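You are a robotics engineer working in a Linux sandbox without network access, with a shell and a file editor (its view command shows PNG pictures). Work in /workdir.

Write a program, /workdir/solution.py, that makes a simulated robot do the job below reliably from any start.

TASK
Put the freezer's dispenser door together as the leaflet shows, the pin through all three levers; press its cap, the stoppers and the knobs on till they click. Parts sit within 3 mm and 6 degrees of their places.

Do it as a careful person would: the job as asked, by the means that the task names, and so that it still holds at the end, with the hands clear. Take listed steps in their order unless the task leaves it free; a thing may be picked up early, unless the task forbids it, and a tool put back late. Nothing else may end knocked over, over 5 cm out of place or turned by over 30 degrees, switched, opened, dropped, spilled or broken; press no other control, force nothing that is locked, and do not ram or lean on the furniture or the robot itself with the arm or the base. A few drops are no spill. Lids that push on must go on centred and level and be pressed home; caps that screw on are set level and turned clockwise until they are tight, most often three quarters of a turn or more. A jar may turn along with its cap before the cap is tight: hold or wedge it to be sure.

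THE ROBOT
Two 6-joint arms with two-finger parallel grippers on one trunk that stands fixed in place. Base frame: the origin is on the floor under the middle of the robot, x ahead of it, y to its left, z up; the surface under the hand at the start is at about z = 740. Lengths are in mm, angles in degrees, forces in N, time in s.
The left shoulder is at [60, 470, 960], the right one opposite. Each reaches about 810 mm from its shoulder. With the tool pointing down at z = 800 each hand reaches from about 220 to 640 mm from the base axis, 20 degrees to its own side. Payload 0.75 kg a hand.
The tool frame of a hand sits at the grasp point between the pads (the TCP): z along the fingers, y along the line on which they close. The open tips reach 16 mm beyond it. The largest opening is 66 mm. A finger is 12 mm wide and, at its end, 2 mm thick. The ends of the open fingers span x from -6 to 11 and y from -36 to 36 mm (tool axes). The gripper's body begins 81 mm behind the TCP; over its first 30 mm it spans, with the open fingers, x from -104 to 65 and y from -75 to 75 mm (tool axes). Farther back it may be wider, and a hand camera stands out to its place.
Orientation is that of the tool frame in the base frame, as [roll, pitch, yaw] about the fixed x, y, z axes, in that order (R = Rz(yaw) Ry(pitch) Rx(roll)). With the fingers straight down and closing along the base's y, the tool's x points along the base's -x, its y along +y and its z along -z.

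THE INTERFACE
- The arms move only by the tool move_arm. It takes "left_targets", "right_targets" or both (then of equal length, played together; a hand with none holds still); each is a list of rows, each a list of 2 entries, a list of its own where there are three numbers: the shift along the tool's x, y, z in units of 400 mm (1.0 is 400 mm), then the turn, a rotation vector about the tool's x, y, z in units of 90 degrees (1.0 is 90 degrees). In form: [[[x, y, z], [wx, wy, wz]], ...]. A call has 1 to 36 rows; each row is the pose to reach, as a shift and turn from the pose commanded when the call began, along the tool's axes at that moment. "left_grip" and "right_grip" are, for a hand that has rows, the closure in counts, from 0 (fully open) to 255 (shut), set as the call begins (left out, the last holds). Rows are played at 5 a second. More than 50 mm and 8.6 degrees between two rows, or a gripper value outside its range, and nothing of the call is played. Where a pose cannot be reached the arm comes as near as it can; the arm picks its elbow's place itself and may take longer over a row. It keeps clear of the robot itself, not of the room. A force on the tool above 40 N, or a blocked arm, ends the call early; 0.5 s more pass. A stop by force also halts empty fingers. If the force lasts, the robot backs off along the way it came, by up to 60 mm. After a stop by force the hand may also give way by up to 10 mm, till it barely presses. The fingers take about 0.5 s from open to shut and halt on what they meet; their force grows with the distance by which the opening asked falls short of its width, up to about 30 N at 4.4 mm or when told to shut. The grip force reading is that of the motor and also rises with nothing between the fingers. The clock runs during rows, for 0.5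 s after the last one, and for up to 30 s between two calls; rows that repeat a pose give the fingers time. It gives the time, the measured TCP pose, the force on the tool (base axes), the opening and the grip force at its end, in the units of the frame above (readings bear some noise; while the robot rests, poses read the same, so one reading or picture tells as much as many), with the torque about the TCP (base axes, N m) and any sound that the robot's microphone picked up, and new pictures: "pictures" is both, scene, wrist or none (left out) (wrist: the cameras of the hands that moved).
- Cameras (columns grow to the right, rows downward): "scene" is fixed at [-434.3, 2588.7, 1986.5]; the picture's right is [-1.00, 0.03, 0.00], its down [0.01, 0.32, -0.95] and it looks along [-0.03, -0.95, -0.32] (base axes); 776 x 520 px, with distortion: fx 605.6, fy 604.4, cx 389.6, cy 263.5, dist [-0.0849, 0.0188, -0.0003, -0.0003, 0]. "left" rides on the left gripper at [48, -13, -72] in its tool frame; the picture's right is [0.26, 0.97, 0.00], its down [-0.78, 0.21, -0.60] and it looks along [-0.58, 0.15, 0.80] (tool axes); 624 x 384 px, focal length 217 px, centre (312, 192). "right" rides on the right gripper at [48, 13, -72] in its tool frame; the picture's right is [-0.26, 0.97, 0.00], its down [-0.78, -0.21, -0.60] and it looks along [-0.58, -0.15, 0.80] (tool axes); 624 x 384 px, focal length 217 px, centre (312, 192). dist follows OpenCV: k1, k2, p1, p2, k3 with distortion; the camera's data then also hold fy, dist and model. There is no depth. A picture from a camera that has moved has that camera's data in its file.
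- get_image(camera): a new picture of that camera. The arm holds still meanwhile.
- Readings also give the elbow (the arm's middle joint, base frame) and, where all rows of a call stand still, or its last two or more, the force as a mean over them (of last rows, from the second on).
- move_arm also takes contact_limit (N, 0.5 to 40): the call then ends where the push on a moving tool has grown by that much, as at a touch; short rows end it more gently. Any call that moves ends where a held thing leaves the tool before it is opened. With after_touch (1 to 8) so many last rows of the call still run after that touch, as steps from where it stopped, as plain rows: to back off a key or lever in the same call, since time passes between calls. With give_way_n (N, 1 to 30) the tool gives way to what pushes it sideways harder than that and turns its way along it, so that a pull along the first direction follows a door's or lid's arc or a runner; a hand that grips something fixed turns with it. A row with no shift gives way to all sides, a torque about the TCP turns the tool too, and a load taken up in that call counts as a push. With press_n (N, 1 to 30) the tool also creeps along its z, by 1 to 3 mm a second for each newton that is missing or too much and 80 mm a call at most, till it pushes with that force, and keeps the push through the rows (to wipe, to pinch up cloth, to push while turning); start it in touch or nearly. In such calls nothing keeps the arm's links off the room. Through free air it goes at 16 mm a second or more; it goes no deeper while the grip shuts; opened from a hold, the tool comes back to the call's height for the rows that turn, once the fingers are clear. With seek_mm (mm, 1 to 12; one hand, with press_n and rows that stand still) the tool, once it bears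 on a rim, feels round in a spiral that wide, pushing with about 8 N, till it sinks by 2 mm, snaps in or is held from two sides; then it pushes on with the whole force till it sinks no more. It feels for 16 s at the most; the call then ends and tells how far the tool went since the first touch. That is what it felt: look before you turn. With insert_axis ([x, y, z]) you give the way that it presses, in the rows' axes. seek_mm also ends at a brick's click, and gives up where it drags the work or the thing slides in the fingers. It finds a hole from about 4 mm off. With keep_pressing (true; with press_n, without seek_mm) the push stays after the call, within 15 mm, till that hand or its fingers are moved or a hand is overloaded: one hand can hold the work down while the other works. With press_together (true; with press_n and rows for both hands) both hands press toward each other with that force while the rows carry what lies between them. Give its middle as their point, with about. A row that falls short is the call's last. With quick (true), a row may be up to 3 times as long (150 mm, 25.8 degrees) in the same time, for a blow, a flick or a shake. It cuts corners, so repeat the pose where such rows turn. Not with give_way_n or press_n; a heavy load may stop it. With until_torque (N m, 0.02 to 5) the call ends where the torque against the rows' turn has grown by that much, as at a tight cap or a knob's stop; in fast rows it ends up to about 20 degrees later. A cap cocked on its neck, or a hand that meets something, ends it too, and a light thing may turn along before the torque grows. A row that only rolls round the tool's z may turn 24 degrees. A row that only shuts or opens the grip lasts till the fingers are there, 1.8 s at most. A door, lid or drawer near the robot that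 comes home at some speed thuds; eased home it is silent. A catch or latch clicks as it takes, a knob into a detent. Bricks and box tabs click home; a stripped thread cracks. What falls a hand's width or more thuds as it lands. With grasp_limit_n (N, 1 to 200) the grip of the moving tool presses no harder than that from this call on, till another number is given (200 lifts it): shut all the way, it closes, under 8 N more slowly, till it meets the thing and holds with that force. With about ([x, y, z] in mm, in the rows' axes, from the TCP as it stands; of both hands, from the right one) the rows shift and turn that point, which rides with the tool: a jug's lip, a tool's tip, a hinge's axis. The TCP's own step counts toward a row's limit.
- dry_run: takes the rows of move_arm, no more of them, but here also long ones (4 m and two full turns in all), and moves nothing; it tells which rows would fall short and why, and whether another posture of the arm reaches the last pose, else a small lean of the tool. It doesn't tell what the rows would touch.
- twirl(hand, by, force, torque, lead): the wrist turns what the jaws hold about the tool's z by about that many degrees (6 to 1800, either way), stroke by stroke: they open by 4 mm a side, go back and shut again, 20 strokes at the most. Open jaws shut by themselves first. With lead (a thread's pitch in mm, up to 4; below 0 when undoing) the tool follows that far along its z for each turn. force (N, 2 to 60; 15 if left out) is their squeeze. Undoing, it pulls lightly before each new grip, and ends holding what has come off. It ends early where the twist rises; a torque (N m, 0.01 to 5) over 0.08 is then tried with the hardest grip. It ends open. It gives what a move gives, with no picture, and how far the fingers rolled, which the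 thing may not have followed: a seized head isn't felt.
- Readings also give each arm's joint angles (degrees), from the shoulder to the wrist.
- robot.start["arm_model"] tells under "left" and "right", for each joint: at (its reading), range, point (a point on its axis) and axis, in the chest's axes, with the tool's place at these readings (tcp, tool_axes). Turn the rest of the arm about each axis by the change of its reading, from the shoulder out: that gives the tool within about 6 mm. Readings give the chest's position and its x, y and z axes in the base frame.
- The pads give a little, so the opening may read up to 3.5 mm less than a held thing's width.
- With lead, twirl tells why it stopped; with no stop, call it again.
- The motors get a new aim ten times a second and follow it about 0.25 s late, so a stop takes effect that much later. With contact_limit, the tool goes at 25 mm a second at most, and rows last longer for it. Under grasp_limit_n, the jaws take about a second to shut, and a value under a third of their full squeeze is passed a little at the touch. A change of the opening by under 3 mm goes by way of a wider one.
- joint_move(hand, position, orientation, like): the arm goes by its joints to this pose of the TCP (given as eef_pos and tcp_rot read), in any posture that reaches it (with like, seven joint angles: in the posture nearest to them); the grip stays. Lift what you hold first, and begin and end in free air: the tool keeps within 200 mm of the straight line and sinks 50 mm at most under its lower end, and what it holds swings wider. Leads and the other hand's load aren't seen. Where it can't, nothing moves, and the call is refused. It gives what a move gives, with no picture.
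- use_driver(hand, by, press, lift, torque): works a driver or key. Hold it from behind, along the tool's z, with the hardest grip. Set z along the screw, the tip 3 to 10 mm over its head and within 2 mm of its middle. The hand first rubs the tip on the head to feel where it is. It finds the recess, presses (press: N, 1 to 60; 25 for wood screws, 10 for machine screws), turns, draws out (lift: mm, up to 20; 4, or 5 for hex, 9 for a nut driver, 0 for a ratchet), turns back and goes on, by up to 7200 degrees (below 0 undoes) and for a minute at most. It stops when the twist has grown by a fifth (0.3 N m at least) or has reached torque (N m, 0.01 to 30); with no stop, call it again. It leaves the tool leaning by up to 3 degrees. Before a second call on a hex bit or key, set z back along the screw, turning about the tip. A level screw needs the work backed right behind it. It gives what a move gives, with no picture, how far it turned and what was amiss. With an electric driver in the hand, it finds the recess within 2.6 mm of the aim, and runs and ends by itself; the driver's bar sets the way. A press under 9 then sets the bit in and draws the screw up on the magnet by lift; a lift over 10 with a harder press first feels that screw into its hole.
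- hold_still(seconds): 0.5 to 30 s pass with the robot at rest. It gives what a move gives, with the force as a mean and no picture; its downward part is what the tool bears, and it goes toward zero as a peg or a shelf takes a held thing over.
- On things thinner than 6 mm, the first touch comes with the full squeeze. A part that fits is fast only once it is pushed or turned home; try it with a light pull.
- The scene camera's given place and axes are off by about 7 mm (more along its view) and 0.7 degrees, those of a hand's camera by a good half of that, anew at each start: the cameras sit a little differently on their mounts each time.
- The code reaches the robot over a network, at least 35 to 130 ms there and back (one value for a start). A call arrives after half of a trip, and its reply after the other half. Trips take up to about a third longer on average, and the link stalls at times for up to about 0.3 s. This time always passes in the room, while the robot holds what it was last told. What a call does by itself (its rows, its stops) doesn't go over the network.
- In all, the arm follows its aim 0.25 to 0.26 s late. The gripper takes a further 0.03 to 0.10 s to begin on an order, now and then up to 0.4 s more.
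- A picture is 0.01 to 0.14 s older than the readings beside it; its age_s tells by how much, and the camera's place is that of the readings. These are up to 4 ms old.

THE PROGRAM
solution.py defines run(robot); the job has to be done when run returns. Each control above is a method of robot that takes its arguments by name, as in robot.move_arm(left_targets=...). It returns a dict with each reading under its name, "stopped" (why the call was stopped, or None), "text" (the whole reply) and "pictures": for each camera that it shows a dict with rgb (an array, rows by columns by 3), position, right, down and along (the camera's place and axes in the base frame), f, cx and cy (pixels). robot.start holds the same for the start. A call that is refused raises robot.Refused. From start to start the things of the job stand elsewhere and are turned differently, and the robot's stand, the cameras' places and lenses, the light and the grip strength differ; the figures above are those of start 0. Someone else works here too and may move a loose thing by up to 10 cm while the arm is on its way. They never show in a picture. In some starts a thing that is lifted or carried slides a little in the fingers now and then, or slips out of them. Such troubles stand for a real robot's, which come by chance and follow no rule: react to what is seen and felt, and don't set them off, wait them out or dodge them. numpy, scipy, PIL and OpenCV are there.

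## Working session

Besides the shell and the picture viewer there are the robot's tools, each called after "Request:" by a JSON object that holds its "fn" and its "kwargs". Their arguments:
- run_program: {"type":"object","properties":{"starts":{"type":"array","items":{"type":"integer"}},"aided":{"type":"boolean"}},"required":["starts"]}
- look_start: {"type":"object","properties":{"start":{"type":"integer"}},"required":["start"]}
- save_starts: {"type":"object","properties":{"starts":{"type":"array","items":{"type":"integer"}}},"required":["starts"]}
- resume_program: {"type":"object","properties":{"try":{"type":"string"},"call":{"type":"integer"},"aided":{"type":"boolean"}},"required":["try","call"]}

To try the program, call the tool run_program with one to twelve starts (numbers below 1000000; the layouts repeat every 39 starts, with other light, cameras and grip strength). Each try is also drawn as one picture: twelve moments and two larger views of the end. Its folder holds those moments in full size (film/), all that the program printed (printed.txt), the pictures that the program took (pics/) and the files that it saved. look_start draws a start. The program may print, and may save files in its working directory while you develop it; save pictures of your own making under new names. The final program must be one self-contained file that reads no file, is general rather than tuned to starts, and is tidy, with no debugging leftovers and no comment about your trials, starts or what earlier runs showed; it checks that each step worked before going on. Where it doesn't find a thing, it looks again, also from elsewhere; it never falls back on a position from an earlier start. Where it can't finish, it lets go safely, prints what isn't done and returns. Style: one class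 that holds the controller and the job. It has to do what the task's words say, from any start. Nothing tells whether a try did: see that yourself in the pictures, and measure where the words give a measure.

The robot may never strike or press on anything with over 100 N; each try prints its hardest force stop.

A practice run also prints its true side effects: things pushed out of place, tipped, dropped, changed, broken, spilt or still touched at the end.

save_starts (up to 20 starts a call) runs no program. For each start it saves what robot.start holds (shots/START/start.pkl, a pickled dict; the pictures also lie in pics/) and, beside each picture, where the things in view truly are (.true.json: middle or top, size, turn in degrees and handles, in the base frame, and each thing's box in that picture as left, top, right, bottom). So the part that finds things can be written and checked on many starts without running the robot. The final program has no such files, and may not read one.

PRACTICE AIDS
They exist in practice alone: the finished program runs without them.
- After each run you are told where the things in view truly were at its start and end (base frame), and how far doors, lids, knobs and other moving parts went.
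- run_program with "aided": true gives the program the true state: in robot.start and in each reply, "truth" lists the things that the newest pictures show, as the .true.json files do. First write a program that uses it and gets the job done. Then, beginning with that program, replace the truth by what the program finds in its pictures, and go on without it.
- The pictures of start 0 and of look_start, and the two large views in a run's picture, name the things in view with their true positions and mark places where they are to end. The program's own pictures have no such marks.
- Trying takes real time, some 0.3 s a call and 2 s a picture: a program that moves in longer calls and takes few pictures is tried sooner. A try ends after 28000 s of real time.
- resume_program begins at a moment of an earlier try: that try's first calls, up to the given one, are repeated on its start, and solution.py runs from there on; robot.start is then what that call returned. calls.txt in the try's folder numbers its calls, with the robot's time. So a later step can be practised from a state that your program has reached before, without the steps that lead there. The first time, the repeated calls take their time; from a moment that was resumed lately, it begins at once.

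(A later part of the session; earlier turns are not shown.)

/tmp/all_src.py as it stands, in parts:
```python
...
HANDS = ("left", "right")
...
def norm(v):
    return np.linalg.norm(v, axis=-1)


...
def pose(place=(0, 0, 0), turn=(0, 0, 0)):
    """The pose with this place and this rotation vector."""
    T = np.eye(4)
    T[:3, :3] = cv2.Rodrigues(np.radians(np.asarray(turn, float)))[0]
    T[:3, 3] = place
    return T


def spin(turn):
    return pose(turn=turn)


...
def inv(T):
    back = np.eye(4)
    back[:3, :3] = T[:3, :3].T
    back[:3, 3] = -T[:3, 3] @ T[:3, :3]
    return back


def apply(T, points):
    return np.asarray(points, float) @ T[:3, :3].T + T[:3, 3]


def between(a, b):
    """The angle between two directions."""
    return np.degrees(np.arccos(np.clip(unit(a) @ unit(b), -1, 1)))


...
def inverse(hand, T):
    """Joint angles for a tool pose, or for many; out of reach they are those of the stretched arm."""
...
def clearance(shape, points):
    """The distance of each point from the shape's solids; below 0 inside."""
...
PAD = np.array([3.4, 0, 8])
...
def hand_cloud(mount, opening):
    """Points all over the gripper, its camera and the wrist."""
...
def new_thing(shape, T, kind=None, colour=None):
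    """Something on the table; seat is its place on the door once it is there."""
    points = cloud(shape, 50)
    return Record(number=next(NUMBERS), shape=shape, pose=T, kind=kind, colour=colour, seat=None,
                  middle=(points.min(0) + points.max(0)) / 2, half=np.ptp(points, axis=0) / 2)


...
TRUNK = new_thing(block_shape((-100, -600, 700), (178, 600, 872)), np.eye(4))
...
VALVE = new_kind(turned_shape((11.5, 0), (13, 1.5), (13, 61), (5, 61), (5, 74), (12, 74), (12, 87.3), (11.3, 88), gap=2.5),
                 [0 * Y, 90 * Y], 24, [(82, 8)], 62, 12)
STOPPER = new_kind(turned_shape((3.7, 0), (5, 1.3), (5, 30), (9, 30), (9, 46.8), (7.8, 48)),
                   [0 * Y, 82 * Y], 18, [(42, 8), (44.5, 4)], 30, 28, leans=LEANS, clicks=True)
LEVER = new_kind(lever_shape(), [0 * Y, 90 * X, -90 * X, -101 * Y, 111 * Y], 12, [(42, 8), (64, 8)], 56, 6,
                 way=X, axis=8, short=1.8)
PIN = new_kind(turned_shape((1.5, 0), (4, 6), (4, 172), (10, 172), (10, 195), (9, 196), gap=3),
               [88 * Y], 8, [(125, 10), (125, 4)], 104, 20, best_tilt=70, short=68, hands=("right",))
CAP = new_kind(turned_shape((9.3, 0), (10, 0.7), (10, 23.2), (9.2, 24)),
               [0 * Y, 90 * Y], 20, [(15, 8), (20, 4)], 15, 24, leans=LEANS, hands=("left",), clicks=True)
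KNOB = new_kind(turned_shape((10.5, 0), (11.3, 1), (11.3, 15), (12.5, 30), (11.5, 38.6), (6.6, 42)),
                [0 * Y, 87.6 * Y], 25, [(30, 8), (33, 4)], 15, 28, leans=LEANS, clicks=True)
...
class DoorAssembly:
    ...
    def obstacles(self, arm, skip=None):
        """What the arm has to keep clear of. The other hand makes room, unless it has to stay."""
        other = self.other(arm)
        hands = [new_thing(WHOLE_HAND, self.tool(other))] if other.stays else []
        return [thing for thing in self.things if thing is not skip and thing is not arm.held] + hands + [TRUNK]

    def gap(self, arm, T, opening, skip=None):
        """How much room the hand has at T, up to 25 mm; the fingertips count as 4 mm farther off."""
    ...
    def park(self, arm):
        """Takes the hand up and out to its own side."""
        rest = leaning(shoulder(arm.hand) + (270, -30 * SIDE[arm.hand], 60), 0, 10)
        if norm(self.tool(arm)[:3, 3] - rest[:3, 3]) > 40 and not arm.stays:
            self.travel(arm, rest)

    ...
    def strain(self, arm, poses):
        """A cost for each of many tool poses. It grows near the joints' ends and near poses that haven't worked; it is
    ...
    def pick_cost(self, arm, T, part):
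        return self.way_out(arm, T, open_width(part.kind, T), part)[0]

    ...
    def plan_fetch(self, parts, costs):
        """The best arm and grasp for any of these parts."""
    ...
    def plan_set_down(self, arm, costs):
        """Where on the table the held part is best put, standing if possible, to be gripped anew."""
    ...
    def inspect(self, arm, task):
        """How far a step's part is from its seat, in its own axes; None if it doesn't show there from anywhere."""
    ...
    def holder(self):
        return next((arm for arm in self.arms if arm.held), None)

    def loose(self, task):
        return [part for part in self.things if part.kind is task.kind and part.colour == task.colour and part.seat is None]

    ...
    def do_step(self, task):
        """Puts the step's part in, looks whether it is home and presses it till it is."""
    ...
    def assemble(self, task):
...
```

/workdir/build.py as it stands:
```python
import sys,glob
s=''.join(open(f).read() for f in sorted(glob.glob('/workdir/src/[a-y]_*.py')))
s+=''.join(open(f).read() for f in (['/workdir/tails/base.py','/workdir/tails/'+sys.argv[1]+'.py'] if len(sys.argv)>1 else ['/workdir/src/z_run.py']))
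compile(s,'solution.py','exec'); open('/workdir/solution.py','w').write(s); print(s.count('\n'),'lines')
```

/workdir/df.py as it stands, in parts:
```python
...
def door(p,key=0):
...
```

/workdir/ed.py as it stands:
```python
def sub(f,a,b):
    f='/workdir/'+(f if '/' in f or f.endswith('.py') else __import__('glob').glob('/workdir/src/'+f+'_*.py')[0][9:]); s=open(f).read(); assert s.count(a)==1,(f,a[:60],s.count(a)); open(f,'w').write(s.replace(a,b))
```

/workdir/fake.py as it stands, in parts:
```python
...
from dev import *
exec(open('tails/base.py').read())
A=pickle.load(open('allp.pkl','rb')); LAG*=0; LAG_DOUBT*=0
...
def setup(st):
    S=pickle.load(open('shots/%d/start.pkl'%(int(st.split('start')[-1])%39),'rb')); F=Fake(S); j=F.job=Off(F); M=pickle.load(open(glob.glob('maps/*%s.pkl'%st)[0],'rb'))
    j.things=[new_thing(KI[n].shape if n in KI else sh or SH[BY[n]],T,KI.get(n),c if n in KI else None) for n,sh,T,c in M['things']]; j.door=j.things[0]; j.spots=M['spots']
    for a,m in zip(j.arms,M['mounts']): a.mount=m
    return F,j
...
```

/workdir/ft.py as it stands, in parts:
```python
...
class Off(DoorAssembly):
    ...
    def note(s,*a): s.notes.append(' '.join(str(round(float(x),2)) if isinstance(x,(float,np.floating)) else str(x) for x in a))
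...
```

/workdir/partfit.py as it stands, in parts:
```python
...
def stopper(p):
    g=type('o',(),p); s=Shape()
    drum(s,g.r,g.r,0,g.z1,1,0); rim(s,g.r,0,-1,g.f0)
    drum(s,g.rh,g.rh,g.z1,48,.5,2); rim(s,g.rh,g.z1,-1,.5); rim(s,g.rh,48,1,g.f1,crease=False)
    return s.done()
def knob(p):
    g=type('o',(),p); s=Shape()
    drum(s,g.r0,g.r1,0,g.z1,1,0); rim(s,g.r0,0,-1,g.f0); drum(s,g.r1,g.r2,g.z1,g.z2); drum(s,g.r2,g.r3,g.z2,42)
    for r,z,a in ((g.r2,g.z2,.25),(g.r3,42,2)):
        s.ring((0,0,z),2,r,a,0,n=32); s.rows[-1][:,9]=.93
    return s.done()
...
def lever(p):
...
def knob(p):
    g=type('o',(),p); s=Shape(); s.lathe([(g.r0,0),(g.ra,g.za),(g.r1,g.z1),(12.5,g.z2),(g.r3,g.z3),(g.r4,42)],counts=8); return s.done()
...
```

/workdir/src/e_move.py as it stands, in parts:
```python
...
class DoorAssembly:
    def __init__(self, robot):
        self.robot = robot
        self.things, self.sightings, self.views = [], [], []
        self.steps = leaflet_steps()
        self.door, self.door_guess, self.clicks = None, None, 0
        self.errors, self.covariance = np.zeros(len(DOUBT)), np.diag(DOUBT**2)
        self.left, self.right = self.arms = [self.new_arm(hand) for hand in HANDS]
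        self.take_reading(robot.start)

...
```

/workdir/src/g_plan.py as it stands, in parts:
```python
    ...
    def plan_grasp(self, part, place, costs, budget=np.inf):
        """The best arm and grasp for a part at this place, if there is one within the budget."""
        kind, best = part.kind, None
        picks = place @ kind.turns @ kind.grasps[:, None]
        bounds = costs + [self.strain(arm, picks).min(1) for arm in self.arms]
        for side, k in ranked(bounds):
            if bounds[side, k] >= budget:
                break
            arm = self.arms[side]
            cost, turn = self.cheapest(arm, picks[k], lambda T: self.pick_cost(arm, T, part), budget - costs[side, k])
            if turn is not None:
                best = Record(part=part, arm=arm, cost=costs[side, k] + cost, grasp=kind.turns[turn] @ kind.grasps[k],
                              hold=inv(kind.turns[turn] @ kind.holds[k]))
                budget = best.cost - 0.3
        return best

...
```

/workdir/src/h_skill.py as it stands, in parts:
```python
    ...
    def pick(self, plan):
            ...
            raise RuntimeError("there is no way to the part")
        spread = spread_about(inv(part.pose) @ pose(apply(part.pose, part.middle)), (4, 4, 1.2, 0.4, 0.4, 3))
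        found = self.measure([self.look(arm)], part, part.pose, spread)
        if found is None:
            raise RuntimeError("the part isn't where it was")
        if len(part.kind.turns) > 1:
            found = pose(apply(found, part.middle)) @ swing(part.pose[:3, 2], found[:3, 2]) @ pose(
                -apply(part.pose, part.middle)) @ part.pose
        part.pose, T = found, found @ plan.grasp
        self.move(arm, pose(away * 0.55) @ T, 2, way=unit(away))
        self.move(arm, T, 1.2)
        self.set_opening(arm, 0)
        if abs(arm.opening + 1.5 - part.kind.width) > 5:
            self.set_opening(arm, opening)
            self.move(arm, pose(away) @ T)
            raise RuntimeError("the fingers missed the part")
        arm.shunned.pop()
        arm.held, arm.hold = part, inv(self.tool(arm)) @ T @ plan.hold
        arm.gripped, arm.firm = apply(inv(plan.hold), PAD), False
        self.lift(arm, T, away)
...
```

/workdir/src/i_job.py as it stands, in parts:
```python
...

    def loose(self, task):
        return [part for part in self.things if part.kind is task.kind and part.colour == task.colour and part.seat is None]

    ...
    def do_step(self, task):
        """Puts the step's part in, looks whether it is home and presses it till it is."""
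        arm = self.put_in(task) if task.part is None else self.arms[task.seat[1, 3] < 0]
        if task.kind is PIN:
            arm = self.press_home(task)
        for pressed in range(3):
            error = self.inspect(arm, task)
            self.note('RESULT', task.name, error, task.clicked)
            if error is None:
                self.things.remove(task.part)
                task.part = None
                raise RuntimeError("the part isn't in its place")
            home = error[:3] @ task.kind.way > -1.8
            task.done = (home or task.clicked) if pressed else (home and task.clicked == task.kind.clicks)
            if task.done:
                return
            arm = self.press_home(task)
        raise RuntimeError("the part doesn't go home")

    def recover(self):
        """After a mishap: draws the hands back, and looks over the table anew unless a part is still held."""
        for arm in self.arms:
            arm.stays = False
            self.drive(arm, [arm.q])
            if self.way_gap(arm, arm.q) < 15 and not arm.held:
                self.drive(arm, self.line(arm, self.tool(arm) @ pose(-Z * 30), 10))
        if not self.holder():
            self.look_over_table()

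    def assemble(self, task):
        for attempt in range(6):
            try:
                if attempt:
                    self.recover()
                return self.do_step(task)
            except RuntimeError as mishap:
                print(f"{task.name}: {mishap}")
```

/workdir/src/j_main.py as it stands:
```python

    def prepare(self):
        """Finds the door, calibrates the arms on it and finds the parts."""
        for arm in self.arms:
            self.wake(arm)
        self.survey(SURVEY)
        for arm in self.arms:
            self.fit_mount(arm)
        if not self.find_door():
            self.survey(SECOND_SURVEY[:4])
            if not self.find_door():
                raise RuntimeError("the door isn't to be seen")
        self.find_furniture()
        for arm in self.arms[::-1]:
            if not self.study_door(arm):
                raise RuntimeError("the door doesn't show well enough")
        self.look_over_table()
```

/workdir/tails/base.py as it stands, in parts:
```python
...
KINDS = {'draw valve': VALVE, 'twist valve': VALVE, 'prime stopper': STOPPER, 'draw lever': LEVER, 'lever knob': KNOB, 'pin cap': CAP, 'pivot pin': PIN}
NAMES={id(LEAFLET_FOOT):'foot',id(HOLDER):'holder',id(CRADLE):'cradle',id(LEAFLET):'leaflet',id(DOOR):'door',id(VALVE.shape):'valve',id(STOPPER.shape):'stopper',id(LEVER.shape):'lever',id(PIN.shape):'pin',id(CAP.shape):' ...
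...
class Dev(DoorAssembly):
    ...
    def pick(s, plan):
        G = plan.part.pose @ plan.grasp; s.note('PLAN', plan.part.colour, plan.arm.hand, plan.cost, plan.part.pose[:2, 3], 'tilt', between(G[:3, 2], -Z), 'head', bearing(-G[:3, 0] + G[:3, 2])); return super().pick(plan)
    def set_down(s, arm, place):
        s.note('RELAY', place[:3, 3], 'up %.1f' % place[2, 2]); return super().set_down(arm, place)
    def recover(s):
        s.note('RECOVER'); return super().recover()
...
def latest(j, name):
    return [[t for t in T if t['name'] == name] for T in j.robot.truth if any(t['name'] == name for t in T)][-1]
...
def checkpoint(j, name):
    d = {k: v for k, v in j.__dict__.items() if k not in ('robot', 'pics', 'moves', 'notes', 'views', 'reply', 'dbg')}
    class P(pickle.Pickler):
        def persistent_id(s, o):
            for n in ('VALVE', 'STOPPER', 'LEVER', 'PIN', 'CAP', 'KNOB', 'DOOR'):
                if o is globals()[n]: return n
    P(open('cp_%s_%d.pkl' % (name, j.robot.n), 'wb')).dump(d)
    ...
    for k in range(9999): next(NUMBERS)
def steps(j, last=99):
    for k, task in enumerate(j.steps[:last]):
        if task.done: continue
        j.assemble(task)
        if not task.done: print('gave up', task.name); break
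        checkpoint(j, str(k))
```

```bash
cd /workdir && cat > hs.py <<'E'
from fake import *
from scipy.optimize import minimize
cases=[('start5','lever',(124,-24)),('start15','knob',(94,-63)),('start19','knob',(131,45)),('start26','stopper',(82,72)),('start26','knob',(131,1)),('start28','stopper',(118,-60))]
G={'lever':[(70,4),(84,4)],'knob':[(33,4)],'stopper':[(44.5,4)]}
for st,nm,xy in cases[int(sys.argv[1])::2]:
    F,j=setup(st); k=KI[nm]; part=min((t for t in j.things if t.kind is k),key=lambda t:norm((t.pose-j.door.pose)[:2,3]-xy))
    order=list(map(id,[VALVE,STOPPER,LEVER,PIN,CAP,KNOB]))
    j.things=[t for t in j.things if not t.kind or order.index(id(t.kind))>=order.index(id(k))]
    for task in j.steps:
        if order.index(id(task.kind))<order.index(id(k)): j.things.append(new_thing(task.kind.shape,j.door.pose@task.seat))
    base=apply(part.pose,(8*(nm=='lever'),0,0)); print(st,nm,base.round())
    for h,d in G[nm]:
        for lean in (0,15,30,45,60):
            best=(-99,)
            C=[(hd,t,s) for hd in range(-180,180,4) for t in range(-60,81,3) for s in ((1,-1) if lean else (1,))]
            Ts=np.array([spin(Z*hd) for hd in range(-180,180,4)])[:,None]@np.array([spin(X*lean*s)@spin(Y*(180-t))@pose((-PAD[0],0,d-16)) for t in range(-60,81,3) for s in ((1,-1) if lean else (1,))]); Ts=pose(base+Z*h)@Ts.reshape(-1,4,4)
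            for arm in j.arms:
                q=inverse(arm.hand,Ts); ok=(q[:,1]<70)&(q[:,2]>13)&(q[:,4]>7)&(abs(q[:,3])<172)&(abs(q[:,5])<172)
                for i in np.flatnonzero(ok):
                    best=max(best,(round(j.gap(arm,Ts[i],k.width+10,part),1),arm.hand,*C[i],i))
            arm=j.arms[HANDS.index(best[1])]; T=Ts[best[-1]]; P=hand_cloud(arm.mount,k.width+10); W=apply(T,P)
            o=min(((clearance(t.shape,apply(inv(t.pose),W)).min(),clearance(t.shape,apply(inv(t.pose),W)).argmin(),NAMES.get(id(t.shape),'?')) for t in j.obstacles(arm,part)))
            print('  ',h,'lean',lean,best[:-1],'q',inverse(arm.hand,T).round(),o[2],'hand',P[o[1]].round(),'door',apply(inv(j.door.pose),W[o[1]]).round(),flush=True)
E
export OMP_NUM_THREADS=1 && (python hs.py 0 > p0.txt 2>&1 & python hs.py 1 > p1.txt 2>&1; wait); cat p0.txt p1.txt | tr -d "'." | tr -s ' ' | cut -c1-200
```

```text
start5 lever [645 21 740]
 70 lean 0 (npfloat64(33), left, -64, 54, 1) q [-30 69 36 -49 37 64] door hand [ 21 -62 -79] door [31 16 3]
 70 lean 15 (npfloat64(-05), left, -56, 39, 1) q [-37 70 27 -1 42 24] valve hand [ 21 -75 -108] door [ -4 -11 24]
 70 lean 30 (npfloat64(39), left, 0, 30, -1) q [-36 70 28 -4 41 -42] door hand [ 58 -9 -67] door [ 36 -19 4]
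 70 lean 45 (npfloat64(123), left, 8, 18, -1) q [-32 68 33 -31 37 -30] door hand [ 21 75 -108] door [ 53 88 -12]
 70 lean 60 (npfloat64(72), left, 16, 6, -1) q [-28 70 39 -64 37 -6] door hand [ 33 36 -108] door [51 70 -9]
 84 lean 0 (npfloat64(72), left, -68, 57, 1) q [-29 69 35 -55 41 71] valve hand [ 21 -75 -108] door [13 42 29]
 84 lean 15 (npfloat64(71), left, -24, 39, -1) q [-36 69 26 -5 44 -15] door hand [ 58 -9 -67] door [38 4 6]
 84 lean 30 (npfloat64(158), left, 4, 30, -1) q [-37 68 28 0 43 -50] door hand [ 21 75 -79] door [56 63 1]
 84 lean 45 (npfloat64(188), left, 0, 21, -1) q [-31 69 30 -35 42 -22] valve hand [ 68 -11 -81] door [30 4 31]
 84 lean 60 (npfloat64(187), left, 0, 18, -1) q [-28 70 36 -65 40 2] door hand [ 58 -9 -67] door [47 13 15]
start19 knob [656 -53 740]
 33 lean 0 (npfloat64(-41), right, 48, 42, 1) q [ 32 70 35 18 36 -27] door hand [ 21 75 -89] door [ 22 35 -10]
 33 lean 15 (npfloat64(07), right, 28, 39, 1) q [32 70 35 15 36 1] door hand [ 62 21 -77] door [ 36 7 -37]
 33 lean 30 (npfloat64(24), right, 20, 36, 1) q [30 70 37 31 35 -0] door hand [ 62 21 -77] door [ 38 10 -30]
 33 lean 45 (npfloat64(21), right, -12, 15, 1) q [29 70 37 37 35 24] door hand [ 33 -36 -131] door [ 42 -57 -6]
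 33 lean 60 (npfloat64(-41), right, -28, 0, 1) q [26 69 46 74 32 -1] door hand [ 33 -24 -155] door [ 31 -79 -10]
start26 knob [647 -44 740]
 33 lean 0 (npfloat64(-44), right, 36, 42, 1) q [36 67 40 0 31 -0] door hand [ 21 62 -89] door [ 29 4 -10]
 33 lean 15 (npfloat64(-07), right, 44, 45, 1) q [ 30 69 38 37 35 -31] door hand [ 62 26 -74] door [ 43 -56 -47]
 33 lean 30 (npfloat64(-03), right, -4, 27, 1) q [35 70 34 6 37 43] door hand [ 66 8 -74] door [ 35 -9 -27]
 33 lean 45 (npfloat64(44), right, -20, 9, 1) q [30 70 37 34 36 33] door hand [ 33 -36 -131] door [ 40 -96 -2]
 33 lean 60 (npfloat64(-04), right, -36, -9, 1) q [27 70 46 75 33 3] door hand [ 33 -36 -143] door [ 35 -121 -25]
start15 knob [611 -11 740]
 33 lean 0 (npfloat64(-26), right, -108, -51, 1) q [ 31 69 41 53 40 106] door hand [-30 -44 -45] door [ 33 -112 -62]
 33 lean 15 (npfloat64(-28), right, 80, 63, -1) q [ 29 69 49 83 38 -120] door hand [-26 40 -38] door [ 38 -84 -36]
 33 lean 30 (npfloat64(-28), right, -76, -30, 1) q [34 69 36 30 41 85] door hand [ 20 -40 -38] door [ 38 -88 -49]
 33 lean 45 (npfloat64(-01), right, 176, -12, -1) q [ 33 69 40 42 40 -164] pin hand [-106 -23 -106] door [ -40 -103 9]
 33 lean 60 (npfloat64(44), right, 172, -9, -1) q [ 30 68 50 77 36 168] door hand [-30 -24 -45] door [ 48 -90 -27]
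start26 stopper [598 27 740]
 445 lean 0 (npfloat64(06), left, -80, 60, 1) q [-28 67 48 -72 46 97] door hand [ 21 -40 -45] door [ 34 122 -48]
 445 lean 15 (npfloat64(-17), left, 108, -51, 1) q [ -28 70 39 -57 52 -114] door hand [-26 37 -38] door [ 33 116 -44]
 445 lean 30 (npfloat64(44), left, -12, 18, -1) q [-34 70 30 -24 54 -17] door hand [ 28 -43 -47] door [39 67 2]
 445 lean 45 (npfloat64(84), left, 24, -9, -1) q [-30 69 37 -45 50 -28] door hand [ 28 30 -47] door [ 43 125 -39]
 445 lean 60 (npfloat64(114), left, -12, 18, -1) q [-27 69 45 -73 49 19] door hand [ 28 -43 -47] door [ 46 100 -0]
start28 stopper [641 -13 740]
 445 lean 0 (npfloat64(-69), right, 60, 72, 1) q [ 31 70 52 110 30 -122] door hand [-13 75 -79] door [ 13 -93 -18]
 445 lean 15 (npfloat64(-32), right, 68, 69, -1) q [ 30 70 49 99 30 -129] door hand [-24 75 -79] door [ 9 -97 -24]
 445 lean 30 (npfloat64(-12), right, -144, -48, -1) q [ 32 69 43 54 28 150] door hand [-33 -43 -53] door [ 43 -79 -26]
 445 lean 45 (npfloat64(34), right, -72, -33, 1) q [32 70 39 50 31 55] door hand [ 21 -50 -79] door [ 38 -123 -36]
 445 lean 60 (npfloat64(28), right, -68, -36, 1) q [30 70 47 90 29 5] door hand [ 63 9 -81] door [ 37 -100 2]
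```

```bash
cd /workdir
cat >> src/j_main.py <<'E'

    def review(self):
        """Looks at every part once more, and presses home what the later steps have loosened."""
        for task in self.steps[::-1]:
            error = self.inspect(self.nearer_arm(task), task)
            self.note('REVIEW', task.name, error)
            if error is not None and error[:3] @ task.kind.way < -2.2:
                task.done = False
                self.assemble(task)

    def clear_hands(self):
        """Puts down what is still held and takes both hands away."""
        for arm in self.arms:
            arm.stays = False
        for arm in self.arms:
            try:
                if arm.held:
                    self.set_down(arm, self.plan_set_down(arm, np.array([arm.held.kind.costs] * 2)))
                self.park(arm)
            except self.mishaps as mishap:
                print(f"{arm.hand} hand: {mishap}")

    def work(self):
        try:
            self.prepare()
            if all(self.assemble(task) for task in self.steps):
                self.review()
        except self.mishaps as mishap:
            print(mishap)
        self.clear_hands()
        undone = [task.name for task in self.steps if not task.done]
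        print("Not done: " + ", ".join(undone) if undone else "The door is put together.")
E
cat > src/z_run.py <<'E'


def run(robot):
    DoorAssembly(robot).work()
E
cat > t.py <<'E'
from ed import sub
sub('e',"        self.robot = robot\n","        self.robot, self.mishaps = robot, (RuntimeError, robot.Refused)\n")
sub('i',"else self.arms[task.seat[1, 3] < 0]","else self.nearer_arm(task)")
sub('i',"    def loose(self, task):","    def nearer_arm(self, task):\n        return self.right if (task.seat @ task.kind.crown)[1, 3] < -1 else self.left\n\n    def loose(self, task):")
sub('i','''                return self.do_step(task)
            except RuntimeError as mishap:
                print(f"{task.name}: {mishap}")
''','''                self.do_step(task)
                break
            except self.mishaps as mishap:
                print(f"{task.name}: {mishap}")
        return task.done
''')
sub('i',"        if not self.holder():\n","        if not self.holder():\n            self.views = []\n")
sub('h','''        part.pose, T = found, found @ plan.grasp
''','''        part.pose, T = found, found @ plan.grasp
        if self.strain(arm, T) + self.pick_cost(arm, T, part) == np.inf:
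            return self.pick(self.plan_fetch([part], plan.costs))
''')
sub('g',"best = Record(part=part, arm=arm, cost=costs[side, k] + cost, grasp=kind.turns[turn] @ kind.grasps[k],\n                              hold=inv(kind.turns[turn] @ kind.holds[k]))",
"best = Record(part=part, arm=arm, cost=costs[side, k] + cost, costs=costs,\n                              grasp=kind.turns[turn] @ kind.grasps[k], hold=inv(kind.turns[turn] @ kind.holds[k]))")
sub('tails/base.py',"    def recover(s):","""    def assemble(s, task):
        r = super().assemble(task)
        if r: checkpoint(s, 'step%d' % [t.name for t in s.steps].index(task.name))
        return r
    def recover(s):""")
sub('tails/base.py',"'reply', 'dbg')}","'reply', 'dbg', 'mishaps', 'cpu')}")
sub('tails/base.py',"between(G[:3, 2], -Z), 'head'","between(G[:3, 2], -Z), 'lean', np.degrees(np.arcsin(G[2, 1])), 'head'")
s=open('tails/base.py').read()
a=s.index("def steps(j")
s=s[:a]+'''def verdict(j):
    D = np.array(latest(j, 'dispenser door')[0]['centre']) + (1, 0, 37); out = []
    for task in j.steps:
        want = apply(task.seat, new_thing(task.kind.shape, None).middle) + D; got = None
        for T in j.robot.truth[-14:]:
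            for t in T or ():
                if KINDS.get(t['name']) is task.kind and norm(t['centre'] - want) < 25: got = t
        out.append('?' if got is None else '%.0f' % norm(got['centre'] - want) + ('/%d' % got['tilt'] if got.get('tilt') and task.kind not in (PIN, CAP) else '') + ('!' if task.kind.clicks and not task.clicked else ''))
    print('off:', *out)
'''
s=s.replace("task.kind not in (PIN, CAP)","task.name not in ('pin', 'cap')")
open('tails/base.py','w').write(s)
E
python t.py; cat > tails/full.py <<'E'
def main(j):
    j.work()
    if j.robot.truth[0]: verdict(j)
E
python build.py full; python - <<'E'
used=set(list(range(40))+[40,42,43,45,51,52,62,64,66,71,72,75])
print([(s,s%39) for s in range(40,80) if s not in used])
E
```

```text
1831 lines
[(41, 2), (44, 5), (46, 7), (47, 8), (48, 9), (49, 10), (50, 11), (53, 14), (54, 15), (55, 16), (56, 17), (57, 18), (58, 19), (59, 20), (60, 21), (61, 22), (63, 24), (65, 26), (67, 28), (68, 29), (69, 30), (70, 31), (73, 34), (74, 35), (76, 37), (77, 38), (78, 0), (79, 1)]
```

```bash
cd /workdir && python build.py full && wc -l solution.py src/*.py && cat tails/base.py tails/full.py
```

```text
1831 lines
  1831 solution.py
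   165 src/a_geo.py
   114 src/b_shape.py
   232 src/c_parts.py
   260 src/d_see.py
   285 src/e_move.py
   151 src/f_find.py
   140 src/g_plan.py
   252 src/h_skill.py
    76 src/i_job.py
    49 src/j_main.py
     4 src/z_run.py
  3559 total


import pickle, time, traceback, sys
np.set_printoptions(suppress=True, linewidth=200, precision=1)
KINDS = {'draw valve': VALVE, 'twist valve': VALVE, 'prime stopper': STOPPER, 'draw lever': LEVER, 'lever knob': KNOB, 'pin cap': CAP, 'pivot pin': PIN}
NAMES={id(LEAFLET_FOOT):'foot',id(HOLDER):'holder',id(CRADLE):'cradle',id(LEAFLET):'leaflet',id(DOOR):'door',id(VALVE.shape):'valve',id(STOPPER.shape):'stopper',id(LEVER.shape):'lever',id(PIN.shape):'pin',id(CAP.shape):'cap',id(KNOB.shape):'knob'}
class Spy:
    def __init__(s, robot): s.r = robot; s.start = robot.start; s.Refused = robot.Refused; s.n = 0; s.truth = [robot.start.get('truth')]; s.log = []; s.t = 0; s.texts = []
    def __getattr__(s, name):
        def call(**k):
            r = getattr(s.r, name)(**k); s.n += 1; s.t = r.get('time', s.t)
            if r.get('truth') and r.get('pictures'): s.truth.append(r['truth'])
            if r.get('pictures'): s.rgb = list(r['pictures'].values())[0]['rgb']
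            for l in r.get('text', '').split('\n'):
                if name != 'get_image' and l.strip() and not l.startswith(('left_', 'right_', 'time', 'chest')): s.texts.append('[%d] TEXT %s' % (s.n, l[:200]))
            s.log.append((s.n, name, {a: b for a, b in r.items() if a not in ('pictures', 'truth', 'text')}))
            return r
        return call
class Dev(DoorAssembly):
    def __init__(s, robot):
        s.pics = []; s.moves = []; s.notes = []; s.cpu = time.process_time(); super().__init__(Spy(robot))
    def new_arm(s, hand):
        return super().new_arm(hand) if s.robot.start['time'] == 0 else Record(hand=hand)
    def note(s, *a):
        t = ' '.join(str(round(float(x), 2)) if isinstance(x, (float, np.floating)) else str(x) for x in a); s.notes.append('[%d] ' % s.robot.n + t)
    def look(s, arm):
        v = super().look(arm); v.n = s.robot.n
        s.pics.append(dict(n=v.n, hand=arm.hand, q=arm.q, opening=arm.opening, mount=arm.mount, camera=v.camera, f=v.f, cx=v.centre[0] + .5, cy=v.centre[1] + .5, rgb=s.robot.rgb, truth=s.robot.truth[-1])); return v
    def drive(s, arm, postures, force=None, **k):
        q0, sag = arm.q, arm.lag.copy(); r = super().drive(arm, postures, force, **k)
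        s.moves.append(dict(n=s.robot.n, hand=arm.hand, q0=q0, path=np.array(postures), aim=inverse(arm.hand, arm.aim), q=arm.q, sag=sag, force=force, held=arm.held is not None, done=r)); return r
    def sight_door(s, view):
        r = super().sight_door(view); s.note('door', view.arm.hand, r, *((s.sightings[-1].error, s.sightings[-1].misfit) if r else ())); return r
    def fitted(s, views, thing, guess, fit):
        s.note('fit', thing.colour, fit.score, fit.seen, fit.surprise, offset(inv(guess) @ fit.pose))
        for view in views: [p for p in s.pics if p['n'] == view.n][0].setdefault('fits', []).append((thing.shape, inv(view.camera) @ fit.pose))
    def find_things(s):
        super().find_things(); s.note('FOUND', *['%s(%.0f,%.0f%s)' % (NAMES.get(id(t.shape), 'block')[:4], *t.pose[:2, 3], 'L' * bool(t.kind and t.kind is not PIN and t.pose[2, 2] < .9)) for t in s.things if t.seat is None])
    def look_over_table(s):
        super().look_over_table(); checkpoint(s, 'map')
    def pick(s, plan):
        G = plan.part.pose @ plan.grasp; s.note('PLAN', plan.part.colour, plan.arm.hand, plan.cost, plan.part.pose[:2, 3], 'tilt', between(G[:3, 2], -Z), 'lean', np.degrees(np.arcsin(G[2, 1])), 'head', bearing(-G[:3, 0] + G[:3, 2])); return super().pick(plan)
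    def set_down(s, arm, place):
        s.note('RELAY', place[:3, 3], 'up %.1f' % place[2, 2]); return super().set_down(arm, place)
    def assemble(s, task):
        r = super().assemble(task)
        if r: checkpoint(s, 'step%d' % [t.name for t in s.steps].index(task.name))
        return r
    def recover(s):
        s.note('RECOVER'); return super().recover()
    def save(s):
        open('notes.txt', 'w').write('\n'.join(s.notes) + '\n'); open('texts.txt', 'w').write('\n'.join(s.robot.texts) + '\n')
        pickle.dump(dict(pics=s.pics, moves=s.moves, errors=s.errors, door=s.door and s.door.pose, truth=s.robot.truth, log=s.robot.log), open('log.pkl', 'wb'))
        print('calls', s.robot.n, 'pics', len(s.pics), 'cpu %.0f' % (time.process_time() - s.cpu))
def run(robot):
    job = Dev(robot)
    try: main(job)
    except Exception: print(traceback.format_exc()[-900:])
    finally: job.save()
def latest(j, name):
    return [[t for t in T if t['name'] == name] for T in j.robot.truth if any(t['name'] == name for t in T)][-1]
BINDER = block_shape((0, -39, 0), (285, 39, 318))
def true_fixtures(j):
    c = latest(j, 'dispenser door')[0]['centre']
    j.door_guess = pose((c[0] + 1, c[1], DOOR_TOP)); j.door = new_thing(DOOR, j.door_guess); j.things.append(j.door)
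    j.things.append(new_thing(BINDER, pose((c[0] + 301 - 142, c[1] - 580, TABLE))))
def true_leaflet(j):
    t = latest(j, 'leaflet')[0]; j.things.append(new_thing(LEAFLET, pose((*t['centre'][:2], TABLE), Z * (t['yaw'] + 90)) @ pose(-96 * X, Y * 27)))
def true_parts(j, first=True):
    seen = {}
    for T in j.robot.truth:
        for t in T: seen[t['name'], round(t['centre'][0] / 8), round(t['centre'][1] / 8)] = t
    c = latest(j, 'dispenser door')[0]['centre']; knobs = [t.colour for t in j.steps if t.kind is KNOB and not t.part] * 2; out = []
    for t in seen.values():
        k = KINDS.get(t['name'])
        if k is None or t['centre'][2] > 800 or t['centre'][2] < 700 or any(norm(np.array(t['centre']) - o) < 10 for o in out): continue
        if t.get('tilt', 0) > 20 and k is not PIN: raise KeyError('LYING %s' % t)
        out.append(t['centre']); T = pose((*t['centre'][:2], TABLE))
        if k is LEVER: T = T @ spin(Z * (t['yaw'] + 90)) @ pose(-16 * X)
        if k is PIN: T = pose(np.array(t['centre']) + Y * 98, X * 90)
        col = knobs.pop(0) if k is KNOB else {'draw valve': 'white', 'twist valve': 'blue', 'prime stopper': 'red', 'pin cap': 'green'}.get(t['name'], 'steel')
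        j.things.append(new_thing(k.shape, T, k, col))
    if first: j.things += [new_thing(HOLDER, pose((c[0] + 26, c[1] - 260, TABLE))), new_thing(CRADLE, pose((c[0] - 124, c[1] - 237, TABLE)))]
def checkpoint(j, name):
    d = {k: v for k, v in j.__dict__.items() if k not in ('robot', 'pics', 'moves', 'notes', 'views', 'reply', 'dbg', 'mishaps', 'cpu')}
    class P(pickle.Pickler):
        def persistent_id(s, o):
            for n in ('VALVE', 'STOPPER', 'LEVER', 'PIN', 'CAP', 'KNOB', 'DOOR'):
                if o is globals()[n]: return n
    P(open('cp_%s_%d.pkl' % (name, j.robot.n), 'wb')).dump(d)
def restore(j, f):
    class U(pickle.Unpickler):
        def persistent_load(s, n): return globals()[n]
    j.__dict__.update(U(open(f, 'rb')).load()); j.views = []; j.robot.start and j.take_reading(j.robot.start)
    for k in range(9999): next(NUMBERS)
def verdict(j):
    D = np.array(latest(j, 'dispenser door')[0]['centre']) + (1, 0, 37); out = []
    for task in j.steps:
        want = apply(task.seat, new_thing(task.kind.shape, None).middle) + D; got = None
        for T in j.robot.truth[-14:]:
            for t in T or ():
                if KINDS.get(t['name']) is task.kind and norm(t['centre'] - want) < 25: got = t
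        out.append('?' if got is None else '%.0f' % norm(got['centre'] - want) + ('/%d' % got['tilt'] if got.get('tilt') and task.name not in ('pin', 'cap') else '') + ('!' if task.kind.clicks and not task.clicked else ''))
    print('off:', *out)
def main(j):
    j.work()
    if j.robot.truth[0]: verdict(j)
```

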